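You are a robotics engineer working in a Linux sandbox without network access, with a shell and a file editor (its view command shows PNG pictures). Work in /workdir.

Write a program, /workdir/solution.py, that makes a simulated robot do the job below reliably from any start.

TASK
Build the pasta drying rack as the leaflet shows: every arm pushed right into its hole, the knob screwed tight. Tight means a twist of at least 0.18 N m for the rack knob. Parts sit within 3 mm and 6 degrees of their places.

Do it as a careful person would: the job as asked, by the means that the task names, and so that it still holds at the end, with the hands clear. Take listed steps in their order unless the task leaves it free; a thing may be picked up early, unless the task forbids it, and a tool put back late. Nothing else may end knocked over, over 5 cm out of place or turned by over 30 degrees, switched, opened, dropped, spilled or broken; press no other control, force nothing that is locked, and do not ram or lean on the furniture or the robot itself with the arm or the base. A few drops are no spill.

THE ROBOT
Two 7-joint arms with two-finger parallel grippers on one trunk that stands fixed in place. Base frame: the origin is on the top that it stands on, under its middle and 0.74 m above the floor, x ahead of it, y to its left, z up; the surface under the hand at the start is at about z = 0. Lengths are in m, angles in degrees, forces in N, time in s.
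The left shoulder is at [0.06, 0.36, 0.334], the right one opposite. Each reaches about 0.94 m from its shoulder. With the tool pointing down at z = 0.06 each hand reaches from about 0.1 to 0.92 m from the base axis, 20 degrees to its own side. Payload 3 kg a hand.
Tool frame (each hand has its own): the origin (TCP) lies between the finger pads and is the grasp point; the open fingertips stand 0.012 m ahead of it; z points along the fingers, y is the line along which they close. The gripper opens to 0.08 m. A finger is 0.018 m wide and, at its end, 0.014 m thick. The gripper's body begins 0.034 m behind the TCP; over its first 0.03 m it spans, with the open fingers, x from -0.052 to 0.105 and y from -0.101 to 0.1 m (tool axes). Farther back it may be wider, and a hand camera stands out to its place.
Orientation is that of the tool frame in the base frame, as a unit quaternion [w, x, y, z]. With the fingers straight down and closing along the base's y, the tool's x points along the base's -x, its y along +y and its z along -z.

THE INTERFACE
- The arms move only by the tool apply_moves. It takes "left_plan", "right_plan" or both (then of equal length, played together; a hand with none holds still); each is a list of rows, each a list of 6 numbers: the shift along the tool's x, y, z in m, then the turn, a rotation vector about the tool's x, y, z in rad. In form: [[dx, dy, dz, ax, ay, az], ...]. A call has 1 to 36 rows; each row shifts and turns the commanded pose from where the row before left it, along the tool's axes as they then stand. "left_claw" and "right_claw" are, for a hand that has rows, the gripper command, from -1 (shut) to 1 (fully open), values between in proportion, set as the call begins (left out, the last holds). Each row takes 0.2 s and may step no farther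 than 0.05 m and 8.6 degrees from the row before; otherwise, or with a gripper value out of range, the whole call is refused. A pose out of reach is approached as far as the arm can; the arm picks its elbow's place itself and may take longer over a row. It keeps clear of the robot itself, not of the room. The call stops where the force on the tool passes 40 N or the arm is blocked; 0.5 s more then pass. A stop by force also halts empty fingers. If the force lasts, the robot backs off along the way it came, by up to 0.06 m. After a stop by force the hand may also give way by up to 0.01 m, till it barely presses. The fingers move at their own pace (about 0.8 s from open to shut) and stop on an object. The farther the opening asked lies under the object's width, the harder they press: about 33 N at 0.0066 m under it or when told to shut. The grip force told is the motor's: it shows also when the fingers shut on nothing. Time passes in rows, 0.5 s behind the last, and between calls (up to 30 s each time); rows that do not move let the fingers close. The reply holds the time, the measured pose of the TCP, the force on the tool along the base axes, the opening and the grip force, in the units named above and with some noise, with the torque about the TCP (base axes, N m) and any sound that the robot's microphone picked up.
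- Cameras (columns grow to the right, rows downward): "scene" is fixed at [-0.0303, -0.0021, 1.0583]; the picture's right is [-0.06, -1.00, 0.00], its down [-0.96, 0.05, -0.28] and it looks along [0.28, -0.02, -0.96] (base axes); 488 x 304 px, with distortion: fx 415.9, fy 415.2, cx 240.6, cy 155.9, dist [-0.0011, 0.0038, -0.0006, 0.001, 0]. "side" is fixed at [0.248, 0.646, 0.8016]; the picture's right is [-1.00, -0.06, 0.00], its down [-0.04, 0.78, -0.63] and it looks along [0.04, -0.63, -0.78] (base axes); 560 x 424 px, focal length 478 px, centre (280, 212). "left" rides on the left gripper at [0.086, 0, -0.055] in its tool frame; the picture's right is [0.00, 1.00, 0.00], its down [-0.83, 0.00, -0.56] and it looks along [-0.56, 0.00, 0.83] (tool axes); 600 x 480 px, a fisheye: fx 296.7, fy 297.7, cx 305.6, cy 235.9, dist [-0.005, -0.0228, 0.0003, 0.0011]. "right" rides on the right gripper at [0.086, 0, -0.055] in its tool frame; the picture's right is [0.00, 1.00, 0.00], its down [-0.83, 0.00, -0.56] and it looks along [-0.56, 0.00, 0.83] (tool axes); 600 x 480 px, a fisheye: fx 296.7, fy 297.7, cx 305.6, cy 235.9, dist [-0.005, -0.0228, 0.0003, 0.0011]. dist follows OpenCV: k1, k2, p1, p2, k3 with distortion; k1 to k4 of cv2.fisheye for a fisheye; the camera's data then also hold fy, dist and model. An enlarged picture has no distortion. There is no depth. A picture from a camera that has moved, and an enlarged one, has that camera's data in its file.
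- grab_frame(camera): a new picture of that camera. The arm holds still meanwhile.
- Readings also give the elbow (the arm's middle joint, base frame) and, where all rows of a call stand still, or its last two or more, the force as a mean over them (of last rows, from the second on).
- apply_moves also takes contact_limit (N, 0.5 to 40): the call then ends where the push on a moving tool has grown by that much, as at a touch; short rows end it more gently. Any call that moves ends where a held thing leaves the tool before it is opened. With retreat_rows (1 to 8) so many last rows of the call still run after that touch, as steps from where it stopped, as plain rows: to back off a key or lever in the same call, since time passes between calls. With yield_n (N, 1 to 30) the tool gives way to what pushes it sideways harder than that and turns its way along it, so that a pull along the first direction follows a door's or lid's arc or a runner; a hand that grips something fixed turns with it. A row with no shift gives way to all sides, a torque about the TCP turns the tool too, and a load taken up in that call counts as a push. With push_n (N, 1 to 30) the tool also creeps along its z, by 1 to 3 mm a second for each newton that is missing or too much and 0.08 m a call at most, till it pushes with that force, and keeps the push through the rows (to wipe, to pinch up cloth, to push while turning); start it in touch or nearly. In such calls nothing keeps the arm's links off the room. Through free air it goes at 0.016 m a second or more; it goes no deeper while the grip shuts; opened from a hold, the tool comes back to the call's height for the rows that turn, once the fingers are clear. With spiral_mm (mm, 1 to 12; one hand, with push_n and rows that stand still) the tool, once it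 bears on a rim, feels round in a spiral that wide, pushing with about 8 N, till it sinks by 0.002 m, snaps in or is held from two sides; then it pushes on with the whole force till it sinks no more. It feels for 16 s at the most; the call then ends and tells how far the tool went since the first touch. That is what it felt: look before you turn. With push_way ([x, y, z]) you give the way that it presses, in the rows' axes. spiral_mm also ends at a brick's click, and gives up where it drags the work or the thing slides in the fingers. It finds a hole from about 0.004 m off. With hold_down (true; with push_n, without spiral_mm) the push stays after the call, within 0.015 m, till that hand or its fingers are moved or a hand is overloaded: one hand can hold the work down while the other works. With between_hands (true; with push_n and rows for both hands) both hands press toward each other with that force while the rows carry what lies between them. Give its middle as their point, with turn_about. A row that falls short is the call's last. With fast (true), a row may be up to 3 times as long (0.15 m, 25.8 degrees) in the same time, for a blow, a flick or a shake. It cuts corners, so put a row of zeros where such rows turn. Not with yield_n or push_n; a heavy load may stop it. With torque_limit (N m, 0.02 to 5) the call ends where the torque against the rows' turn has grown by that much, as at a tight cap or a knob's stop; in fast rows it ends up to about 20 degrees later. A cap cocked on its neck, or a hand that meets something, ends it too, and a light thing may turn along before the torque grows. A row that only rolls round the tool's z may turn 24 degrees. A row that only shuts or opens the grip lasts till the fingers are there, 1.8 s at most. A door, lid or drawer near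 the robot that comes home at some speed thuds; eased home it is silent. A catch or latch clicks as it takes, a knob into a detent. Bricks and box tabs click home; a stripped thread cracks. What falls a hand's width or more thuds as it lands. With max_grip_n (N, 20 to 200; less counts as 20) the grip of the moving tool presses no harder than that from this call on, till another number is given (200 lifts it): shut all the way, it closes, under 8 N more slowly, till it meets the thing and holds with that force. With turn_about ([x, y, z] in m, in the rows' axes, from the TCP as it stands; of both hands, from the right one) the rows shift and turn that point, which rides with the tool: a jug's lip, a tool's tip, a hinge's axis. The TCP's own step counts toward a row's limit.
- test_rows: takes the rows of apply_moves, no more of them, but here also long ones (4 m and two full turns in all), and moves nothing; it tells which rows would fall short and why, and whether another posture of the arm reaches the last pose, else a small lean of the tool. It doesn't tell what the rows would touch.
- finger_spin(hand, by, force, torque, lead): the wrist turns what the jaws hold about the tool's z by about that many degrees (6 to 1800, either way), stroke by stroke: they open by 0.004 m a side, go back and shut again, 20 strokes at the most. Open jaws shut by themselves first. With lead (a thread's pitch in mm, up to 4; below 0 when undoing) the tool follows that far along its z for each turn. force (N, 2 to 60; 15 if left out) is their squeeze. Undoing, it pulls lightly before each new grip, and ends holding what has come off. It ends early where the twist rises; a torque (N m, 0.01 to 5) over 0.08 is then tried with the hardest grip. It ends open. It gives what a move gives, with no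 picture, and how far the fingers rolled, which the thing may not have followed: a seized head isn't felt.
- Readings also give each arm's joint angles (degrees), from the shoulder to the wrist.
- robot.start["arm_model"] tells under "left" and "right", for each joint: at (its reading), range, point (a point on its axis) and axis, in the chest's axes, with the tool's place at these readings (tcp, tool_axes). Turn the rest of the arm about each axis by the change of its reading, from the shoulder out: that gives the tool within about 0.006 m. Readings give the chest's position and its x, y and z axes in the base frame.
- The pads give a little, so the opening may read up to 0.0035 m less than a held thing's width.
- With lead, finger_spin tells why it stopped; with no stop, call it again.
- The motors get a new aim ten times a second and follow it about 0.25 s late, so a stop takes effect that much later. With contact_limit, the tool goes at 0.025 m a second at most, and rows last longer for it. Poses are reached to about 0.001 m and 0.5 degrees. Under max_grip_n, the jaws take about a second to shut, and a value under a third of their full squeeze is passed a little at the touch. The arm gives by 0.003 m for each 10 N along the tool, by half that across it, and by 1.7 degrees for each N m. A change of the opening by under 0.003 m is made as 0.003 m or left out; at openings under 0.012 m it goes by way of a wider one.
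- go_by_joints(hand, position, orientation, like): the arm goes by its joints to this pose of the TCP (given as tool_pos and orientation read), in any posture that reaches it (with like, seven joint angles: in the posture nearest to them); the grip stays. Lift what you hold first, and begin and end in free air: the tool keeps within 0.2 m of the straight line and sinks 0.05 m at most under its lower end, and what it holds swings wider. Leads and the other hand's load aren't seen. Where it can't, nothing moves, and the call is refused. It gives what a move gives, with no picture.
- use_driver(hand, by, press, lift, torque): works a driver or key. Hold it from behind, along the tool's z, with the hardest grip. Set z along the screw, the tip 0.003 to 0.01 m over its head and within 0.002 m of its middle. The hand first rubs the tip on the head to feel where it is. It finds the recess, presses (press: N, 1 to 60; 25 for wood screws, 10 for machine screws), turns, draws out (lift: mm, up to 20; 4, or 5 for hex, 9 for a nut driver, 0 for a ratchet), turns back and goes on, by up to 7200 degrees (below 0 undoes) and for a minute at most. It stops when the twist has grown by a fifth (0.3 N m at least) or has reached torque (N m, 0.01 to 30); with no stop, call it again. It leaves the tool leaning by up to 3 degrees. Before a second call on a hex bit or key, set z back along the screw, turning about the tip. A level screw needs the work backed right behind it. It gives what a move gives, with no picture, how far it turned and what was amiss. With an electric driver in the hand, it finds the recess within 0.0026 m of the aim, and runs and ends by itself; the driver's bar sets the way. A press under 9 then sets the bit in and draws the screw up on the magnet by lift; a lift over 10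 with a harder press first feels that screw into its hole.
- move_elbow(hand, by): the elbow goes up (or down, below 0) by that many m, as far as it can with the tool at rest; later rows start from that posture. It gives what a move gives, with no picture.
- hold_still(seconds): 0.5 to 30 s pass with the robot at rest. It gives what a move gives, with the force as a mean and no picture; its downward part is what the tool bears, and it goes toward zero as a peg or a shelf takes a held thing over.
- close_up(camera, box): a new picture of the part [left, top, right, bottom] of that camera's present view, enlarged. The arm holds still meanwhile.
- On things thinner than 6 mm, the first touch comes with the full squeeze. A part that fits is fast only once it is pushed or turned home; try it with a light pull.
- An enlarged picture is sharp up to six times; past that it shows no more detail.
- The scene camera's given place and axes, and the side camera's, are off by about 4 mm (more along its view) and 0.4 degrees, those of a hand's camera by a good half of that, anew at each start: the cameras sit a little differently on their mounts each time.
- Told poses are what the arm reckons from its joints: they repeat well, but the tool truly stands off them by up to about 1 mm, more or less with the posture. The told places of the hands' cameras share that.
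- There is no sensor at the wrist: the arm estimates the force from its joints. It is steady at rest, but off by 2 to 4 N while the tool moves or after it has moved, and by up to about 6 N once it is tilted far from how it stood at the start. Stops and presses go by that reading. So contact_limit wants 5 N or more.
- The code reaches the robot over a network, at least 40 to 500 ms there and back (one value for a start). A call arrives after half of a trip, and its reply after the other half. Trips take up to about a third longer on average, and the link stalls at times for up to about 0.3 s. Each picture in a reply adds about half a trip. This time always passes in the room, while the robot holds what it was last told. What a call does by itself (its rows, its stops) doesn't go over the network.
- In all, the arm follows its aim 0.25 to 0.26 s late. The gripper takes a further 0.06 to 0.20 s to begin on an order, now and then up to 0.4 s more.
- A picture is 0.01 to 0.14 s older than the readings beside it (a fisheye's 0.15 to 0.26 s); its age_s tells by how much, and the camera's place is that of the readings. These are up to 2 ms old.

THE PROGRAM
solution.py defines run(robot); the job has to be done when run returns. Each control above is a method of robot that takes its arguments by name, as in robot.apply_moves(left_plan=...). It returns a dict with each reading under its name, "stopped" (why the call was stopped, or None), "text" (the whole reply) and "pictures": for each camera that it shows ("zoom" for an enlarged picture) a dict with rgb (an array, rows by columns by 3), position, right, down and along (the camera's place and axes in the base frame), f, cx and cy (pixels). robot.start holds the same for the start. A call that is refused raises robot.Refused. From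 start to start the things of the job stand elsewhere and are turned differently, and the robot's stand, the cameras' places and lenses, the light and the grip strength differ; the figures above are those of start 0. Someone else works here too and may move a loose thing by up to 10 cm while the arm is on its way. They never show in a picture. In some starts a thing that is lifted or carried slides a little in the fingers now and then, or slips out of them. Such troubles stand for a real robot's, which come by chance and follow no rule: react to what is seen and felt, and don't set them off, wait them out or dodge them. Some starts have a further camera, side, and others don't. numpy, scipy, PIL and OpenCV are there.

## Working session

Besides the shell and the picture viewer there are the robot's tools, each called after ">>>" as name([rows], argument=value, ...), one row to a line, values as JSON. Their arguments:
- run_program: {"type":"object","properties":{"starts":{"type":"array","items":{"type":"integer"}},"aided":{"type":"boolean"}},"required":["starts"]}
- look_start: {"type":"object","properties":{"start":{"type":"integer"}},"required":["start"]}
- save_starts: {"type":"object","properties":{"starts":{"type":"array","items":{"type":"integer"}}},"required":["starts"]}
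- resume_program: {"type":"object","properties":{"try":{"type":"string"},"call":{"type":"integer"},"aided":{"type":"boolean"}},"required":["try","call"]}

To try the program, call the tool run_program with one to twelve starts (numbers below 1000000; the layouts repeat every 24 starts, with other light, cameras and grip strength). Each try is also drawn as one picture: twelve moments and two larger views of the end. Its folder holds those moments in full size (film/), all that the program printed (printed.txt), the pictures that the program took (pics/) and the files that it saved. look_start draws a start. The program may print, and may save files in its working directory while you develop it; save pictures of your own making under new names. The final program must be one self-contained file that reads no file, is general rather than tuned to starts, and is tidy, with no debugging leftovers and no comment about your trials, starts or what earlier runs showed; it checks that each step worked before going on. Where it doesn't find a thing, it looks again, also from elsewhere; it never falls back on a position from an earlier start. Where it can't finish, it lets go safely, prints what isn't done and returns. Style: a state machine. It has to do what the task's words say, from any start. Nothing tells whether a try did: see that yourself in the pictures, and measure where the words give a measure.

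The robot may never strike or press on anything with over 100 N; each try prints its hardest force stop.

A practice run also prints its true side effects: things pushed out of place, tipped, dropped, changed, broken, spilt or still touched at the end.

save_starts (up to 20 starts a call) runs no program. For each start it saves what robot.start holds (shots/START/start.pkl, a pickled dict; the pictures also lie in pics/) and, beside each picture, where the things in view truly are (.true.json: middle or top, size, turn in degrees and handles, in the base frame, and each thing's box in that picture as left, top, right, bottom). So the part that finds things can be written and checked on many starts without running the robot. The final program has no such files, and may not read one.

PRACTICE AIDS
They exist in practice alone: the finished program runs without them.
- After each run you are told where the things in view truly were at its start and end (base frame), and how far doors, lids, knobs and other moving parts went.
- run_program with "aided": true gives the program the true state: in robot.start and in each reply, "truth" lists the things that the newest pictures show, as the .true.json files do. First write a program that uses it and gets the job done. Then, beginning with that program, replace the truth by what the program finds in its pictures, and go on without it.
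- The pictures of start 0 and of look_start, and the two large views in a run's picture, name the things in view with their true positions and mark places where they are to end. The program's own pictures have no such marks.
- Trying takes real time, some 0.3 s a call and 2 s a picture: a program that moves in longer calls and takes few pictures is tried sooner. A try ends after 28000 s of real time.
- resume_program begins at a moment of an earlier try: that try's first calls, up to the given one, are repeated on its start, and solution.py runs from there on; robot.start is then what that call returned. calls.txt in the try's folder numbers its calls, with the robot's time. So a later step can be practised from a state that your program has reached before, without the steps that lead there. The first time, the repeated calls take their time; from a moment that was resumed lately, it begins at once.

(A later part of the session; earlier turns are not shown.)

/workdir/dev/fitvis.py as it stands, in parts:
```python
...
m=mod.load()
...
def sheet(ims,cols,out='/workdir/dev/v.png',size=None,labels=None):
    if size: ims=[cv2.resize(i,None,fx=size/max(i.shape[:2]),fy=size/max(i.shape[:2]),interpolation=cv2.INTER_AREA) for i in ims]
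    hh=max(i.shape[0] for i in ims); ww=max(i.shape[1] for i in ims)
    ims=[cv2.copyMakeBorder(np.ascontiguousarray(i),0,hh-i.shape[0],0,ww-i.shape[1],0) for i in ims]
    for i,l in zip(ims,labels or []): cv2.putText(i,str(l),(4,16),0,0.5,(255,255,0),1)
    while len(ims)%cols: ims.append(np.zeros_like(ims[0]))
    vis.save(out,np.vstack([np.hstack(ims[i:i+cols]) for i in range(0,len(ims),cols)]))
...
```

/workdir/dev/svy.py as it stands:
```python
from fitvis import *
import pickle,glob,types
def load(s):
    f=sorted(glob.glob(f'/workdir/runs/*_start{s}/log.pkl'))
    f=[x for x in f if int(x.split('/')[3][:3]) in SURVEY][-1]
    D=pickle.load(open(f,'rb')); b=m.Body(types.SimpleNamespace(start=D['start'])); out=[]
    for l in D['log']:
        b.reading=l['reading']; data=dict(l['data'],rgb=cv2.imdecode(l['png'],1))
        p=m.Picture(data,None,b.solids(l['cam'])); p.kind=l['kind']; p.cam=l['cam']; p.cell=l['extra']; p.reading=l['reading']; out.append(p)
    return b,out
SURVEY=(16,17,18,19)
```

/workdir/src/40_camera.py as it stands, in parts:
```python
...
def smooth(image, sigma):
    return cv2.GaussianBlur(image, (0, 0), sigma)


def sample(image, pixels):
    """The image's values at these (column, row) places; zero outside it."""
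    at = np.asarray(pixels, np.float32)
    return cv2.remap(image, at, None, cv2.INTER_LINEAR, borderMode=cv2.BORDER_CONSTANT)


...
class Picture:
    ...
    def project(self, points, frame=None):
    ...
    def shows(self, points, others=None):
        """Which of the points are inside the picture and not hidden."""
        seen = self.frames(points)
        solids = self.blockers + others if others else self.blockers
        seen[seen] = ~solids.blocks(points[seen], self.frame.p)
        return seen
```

View /workdir/dev/v.png

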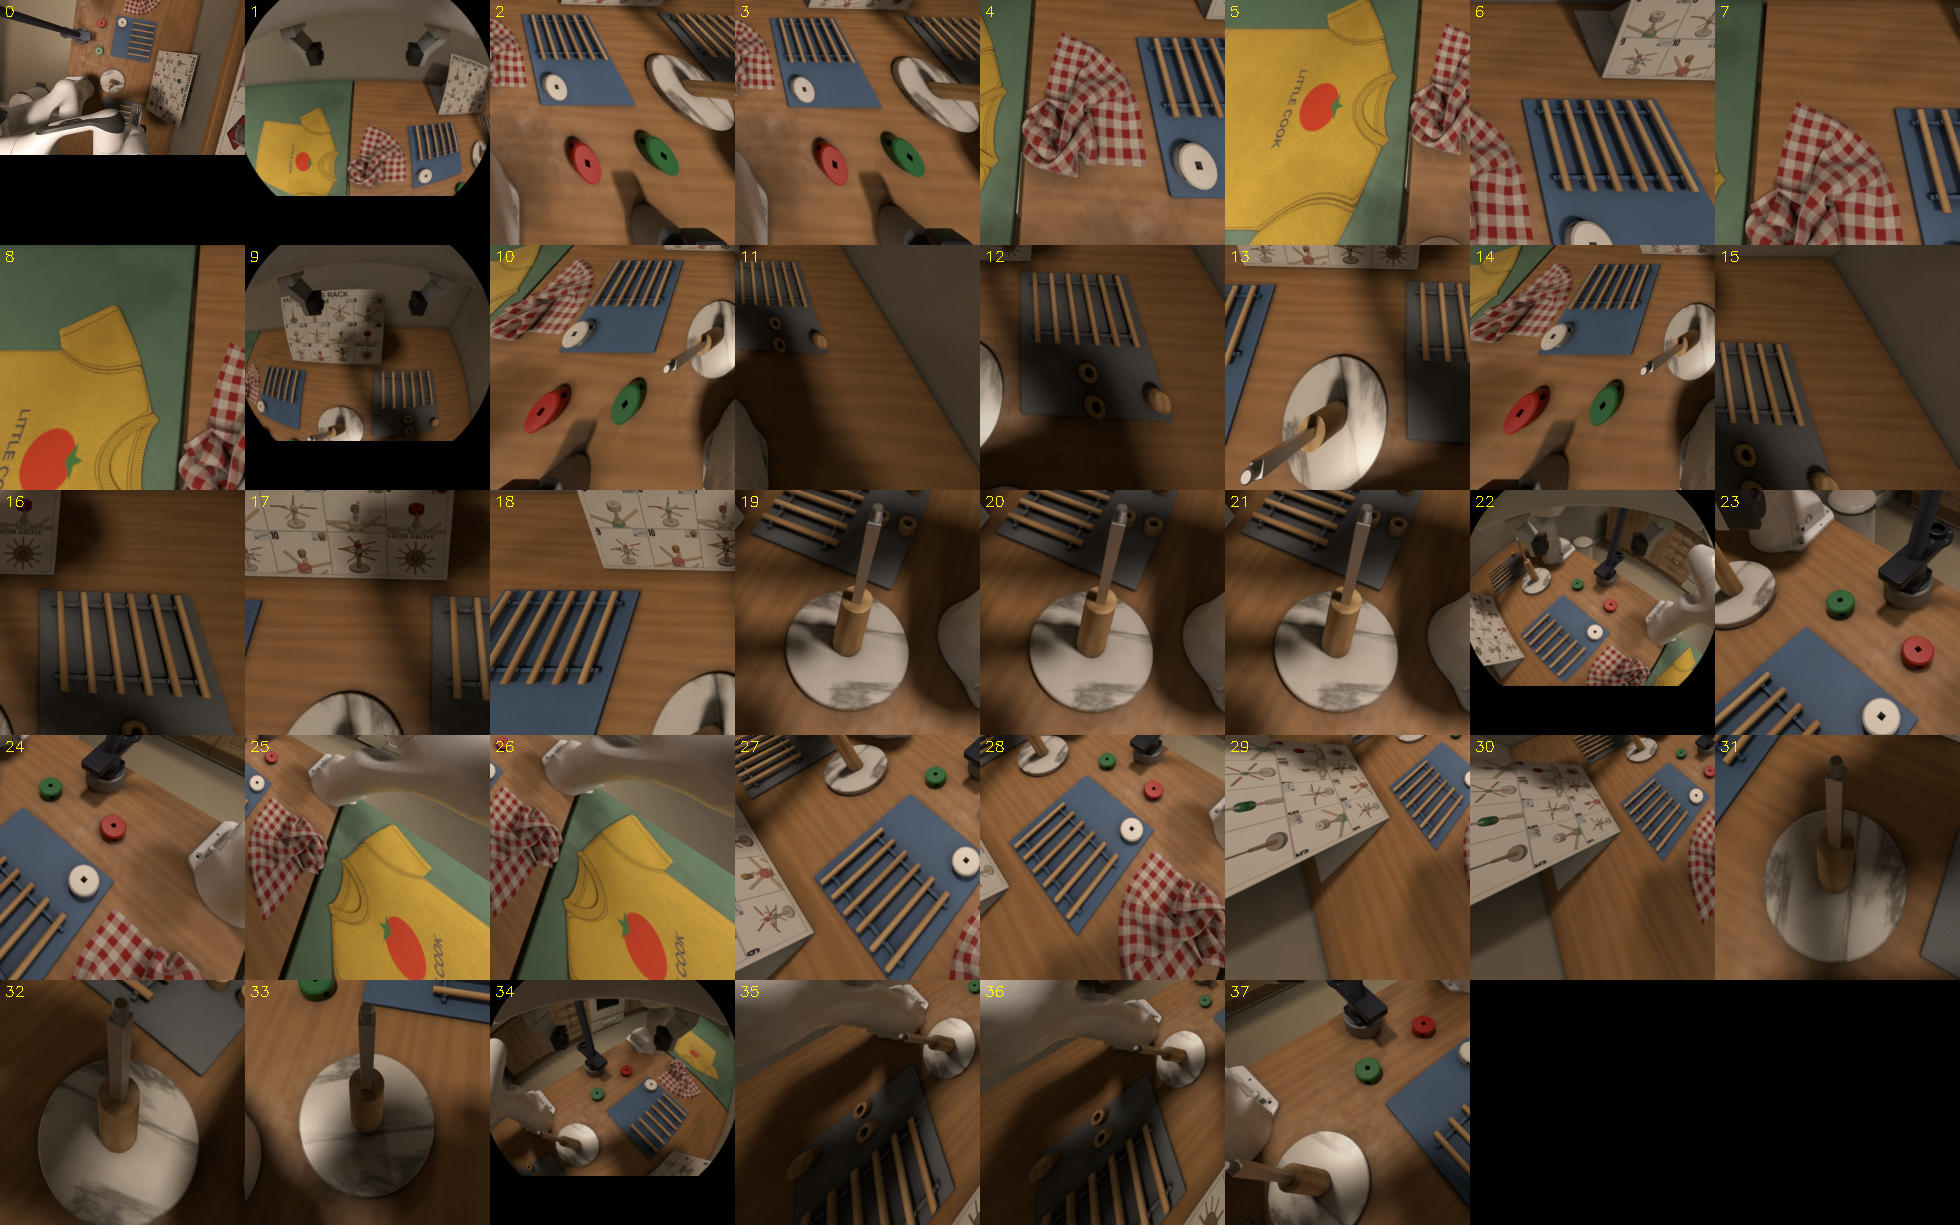

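```bash
cd /workdir && cat > /tmp/t5.py <<'E'
from svy import *
ims=[]
for s in (0,14):
    b,P=load(s)
    xs=np.arange(0.95,-0.15,-0.005); ys=np.arange(0.8,-1.1,-0.005)
    G=np.dstack([*np.meshgrid(xs,ys,indexing='ij'),np.zeros((len(xs),len(ys)))])
    for p in P:
        if p.kind=='fish' and abs(p.frame.x[1])>0.9:
            t=time.time(); ok=p.shows(G.reshape(-1,3)).reshape(G.shape[:2]); print(time.time()-t)
            im=m.sample(m.smooth(p.rgb.astype(np.float32),1),p.project(G))
            c=np.log((im[...,0]+4)/(im[...,2]+4))
            ims.append((im*ok[...,None]).astype(np.uint8)); ims.append(cv2.applyColorMap(np.clip(c*200*ok,0,255).astype(np.uint8),cv2.COLORMAP_TURBO)[...,::-1])
sheet(ims,4)
E
./py /tmp/t5.py
```

```text
0.42208218574523926
0.4109616279602051
0.29895710945129395
0.4085409641265869
```

View /workdir/dev/v.png

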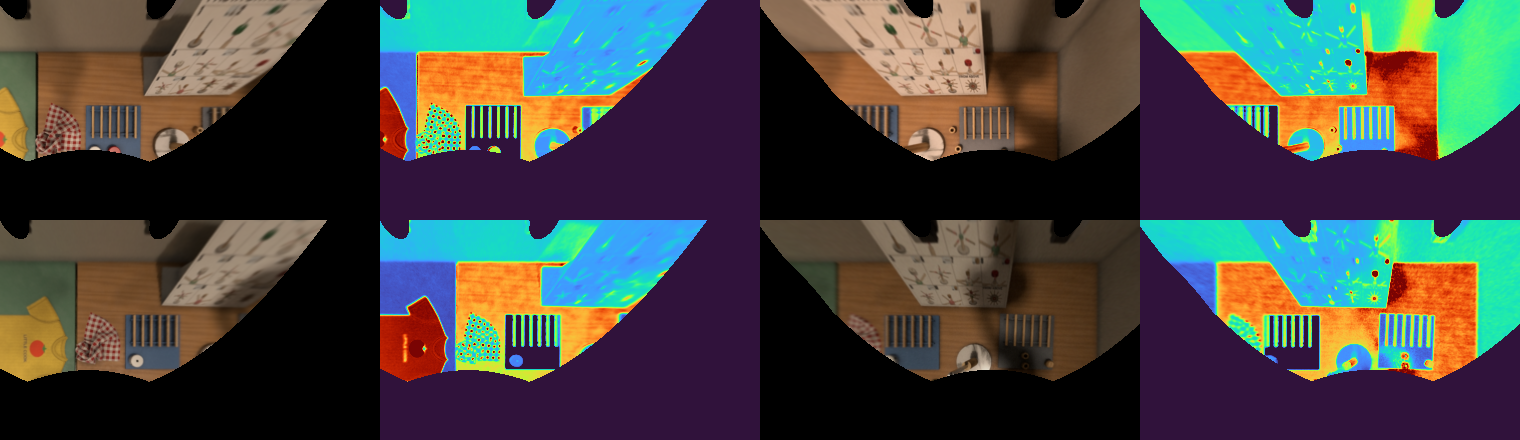

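```bash
cd /workdir && ls runs/012_start19/film; cat runs/012_start19/printed.txt | cut -c1-260 | tail -42; python3 -c "
import cv2; im=cv2.imread('runs/012_start19/film.png'); print(im.shape); h=im.shape[0]; cv2.imwrite('dev/v.png',im[int(h*0.55):])"
```

```text
00_85s.png
01_91s.png
02_102s.png
03_109s.png
04_115s.png
05_121s.png
06_128s.png
07_130s.png
08_131s.png
09_133s.png
10_145s.png
11_145s.png
118.1 L [0.2871, 0.165, 0.2168] [1.5, -2.1, 0.1] R [0.2921, -0.1965, 0.2169] [1.6, -0.1, 0.4] gap 0.3615 []
119.5 L [0.2877, 0.1653, 0.1696] [1.3, 0.6, 2.5] R [0.2928, -0.1971, 0.1691] [3.1, -1.5, 0.9] gap 0.3624 []
120.5 L [0.2879, 0.1633, 0.1686] [0.8, 0.4, -0.3] R [0.2924, -0.1951, 0.1689] [2.1, -1.6, -0.1] gap 0.3584 []
121.5 L [0.2878, 0.1614, 0.1686] [1.4, 0.7, -0.1] R [0.2934, -0.1932, 0.1687] [1.7, -1.6, -0.4] gap 0.3546 []
122.5 L [0.288, 0.1594, 0.1684] [1.7, 0.4, 1.2] R [0.2932, -0.1911, 0.1686] [2.4, -0.8, 0.6] gap 0.3505 []
123.5 L [0.2872, 0.1573, 0.1685] [0.4, 0.8, 1.1] R [0.2926, -0.1892, 0.1686] [2.2, -1.6, 0.9] gap 0.3465 []
124.5 L [0.2874, 0.1553, 0.1686] [1.0, 1.0, 0.8] R [0.2927, -0.1871, 0.1686] [2.2, -1.3, -0.1] gap 0.3424 []
125.5 L [0.2873, 0.1544, 0.1692] [0.3, 5.5, 1.2] R [0.2922, -0.1862, 0.1684] [2.3, -5.8, 0.7] gap 0.3406 []
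126.5 L [0.2869, 0.1541, 0.1684] [0.3, 12.0, 2.0] R [0.2924, -0.1861, 0.1687] [2.1, -12.1, 0.5] gap 0.3402 []
[('pasta rack stand', [0.29, -0.016, 0.141], -179.0, 0), ('green rack hub', [0.29, -0.016, 0.163], 1.0, 0), ('rack arm', [0.291, -0.103, 0.16], 91.0, 2)]
128.0 L [0.2865, 0.1539, 0.1682] [-0.5, 19.0, 2.5] R [0.2922, -0.186, 0.1679] [1.6, -18.4, 2.2] gap 0.3399 []
[('pasta rack stand', [0.29, -0.016, 0.141], -179.0, 0), ('green rack hub', [0.29, -0.016, 0.163], 1.0, 0), ('rack arm', [0.29, -0.103, 0.16], 91.0, 3)]
129.4 L [0.2865, 0.1535, 0.1672] [0.2, 26.7, 4.0] R [0.2916, -0.1859, 0.1674] [1.9, -24.9, 2.6] gap 0.3394 []
[('pasta rack stand', [0.29, -0.016, 0.141], -179.0, 0), ('green rack hub', [0.289, -0.016, 0.163], 0.0, 0), ('rack arm', [0.29, -0.103, 0.16], 91.0, 3)]
130.8 L [0.2861, 0.1533, 0.167] [0.0, 33.3, 3.5] R [0.2914, -0.1858, 0.1674] [1.8, -32.5, 2.6] gap 0.3391 []
[('pasta rack stand', [0.29, -0.016, 0.141], -179.0, 0), ('green rack hub', [0.289, -0.016, 0.163], 0.0, 0), ('rack arm', [0.29, -0.102, 0.16], 91.0, 3)]
132.6 L [0.2878, 0.1654, 0.169] [2.0, -1.8, -0.4] R [0.2931, -0.1975, 0.1689] [1.3, 0.7, 0.3] gap 0.3629 []
[('pasta rack stand', [0.29, -0.016, 0.141], -179.0, 0), ('green rack hub', [0.29, -0.016, 0.163], 1.0, 0), ('rack arm', [0.291, -0.103, 0.16], 91.0, 2)]
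134.4 L [0.2875, 0.1652, 0.2168] [1.2, -1.2, 0.0] R [0.2925, -0.1973, 0.2173] [1.0, -0.9, 0.3] gap 0.3625 []
136.0 L [0.2886, 0.0646, 0.2165] [-0.5, 0.0, 1.7] R [0.2911, -0.0972, 0.2166] [1.4, -0.6, 0.8] gap 0.1618 []
137.4 L [0.2888, 0.0653, 0.171] [1.1, -0.9, 1.9] R [0.2906, -0.0972, 0.171] [0.7, 0.0, 0.9] gap 0.1625 []
138.9 L [0.2886, 0.0654, 0.171] [0.9, -1.0, 1.9] R [0.2906, -0.0973, 0.171] [1.0, -0.1, 0.8] gap 0.1627 []
[('pasta rack stand', [0.29, -0.016, 0.141], -179.0, 0), ('green rack hub', [0.289, -0.016, 0.163], 0.0, 0), ('rack arm', [0.29, -0.103, 0.16], 91.0, 2)]
140.3 L [0.2886, 0.0672, 0.1712] [0.1, -1.0, 1.7] R [0.2906, -0.0995, 0.171] [1.0, -0.2, 0.1] gap 0.1667 []
141.3 L [0.2884, 0.0692, 0.1713] [1.4, -2.0, 0.2] R [0.2909, -0.1008, 0.1709] [1.5, -0.1, 1.0] gap 0.17 []
142.3 L [0.2892, 0.0714, 0.171] [0.7, -1.4, 0.7] R [0.291, -0.103, 0.171] [1.1, 1.3, 1.0] gap 0.1744 []
143.3 L [0.2891, 0.0734, 0.1709] [0.9, -2.2, 0.8] R [0.2912, -0.1049, 0.1707] [1.2, 0.5, 0.1] gap 0.1783 []
144.3 L [0.2888, 0.0752, 0.1708] [1.3, -2.4, 0.1] R [0.2915, -0.1071, 0.1705] [2.7, 1.4, 0.1] gap 0.1823 []
[('pasta rack stand', [0.29, -0.016, 0.141], -179.0, 0), ('green rack hub', [0.29, -0.016, 0.163], 0.0, 0), ('rack arm', [0.291, -0.112, 0.16], 91.0, 2)]
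(1000, 1280, 3)
```

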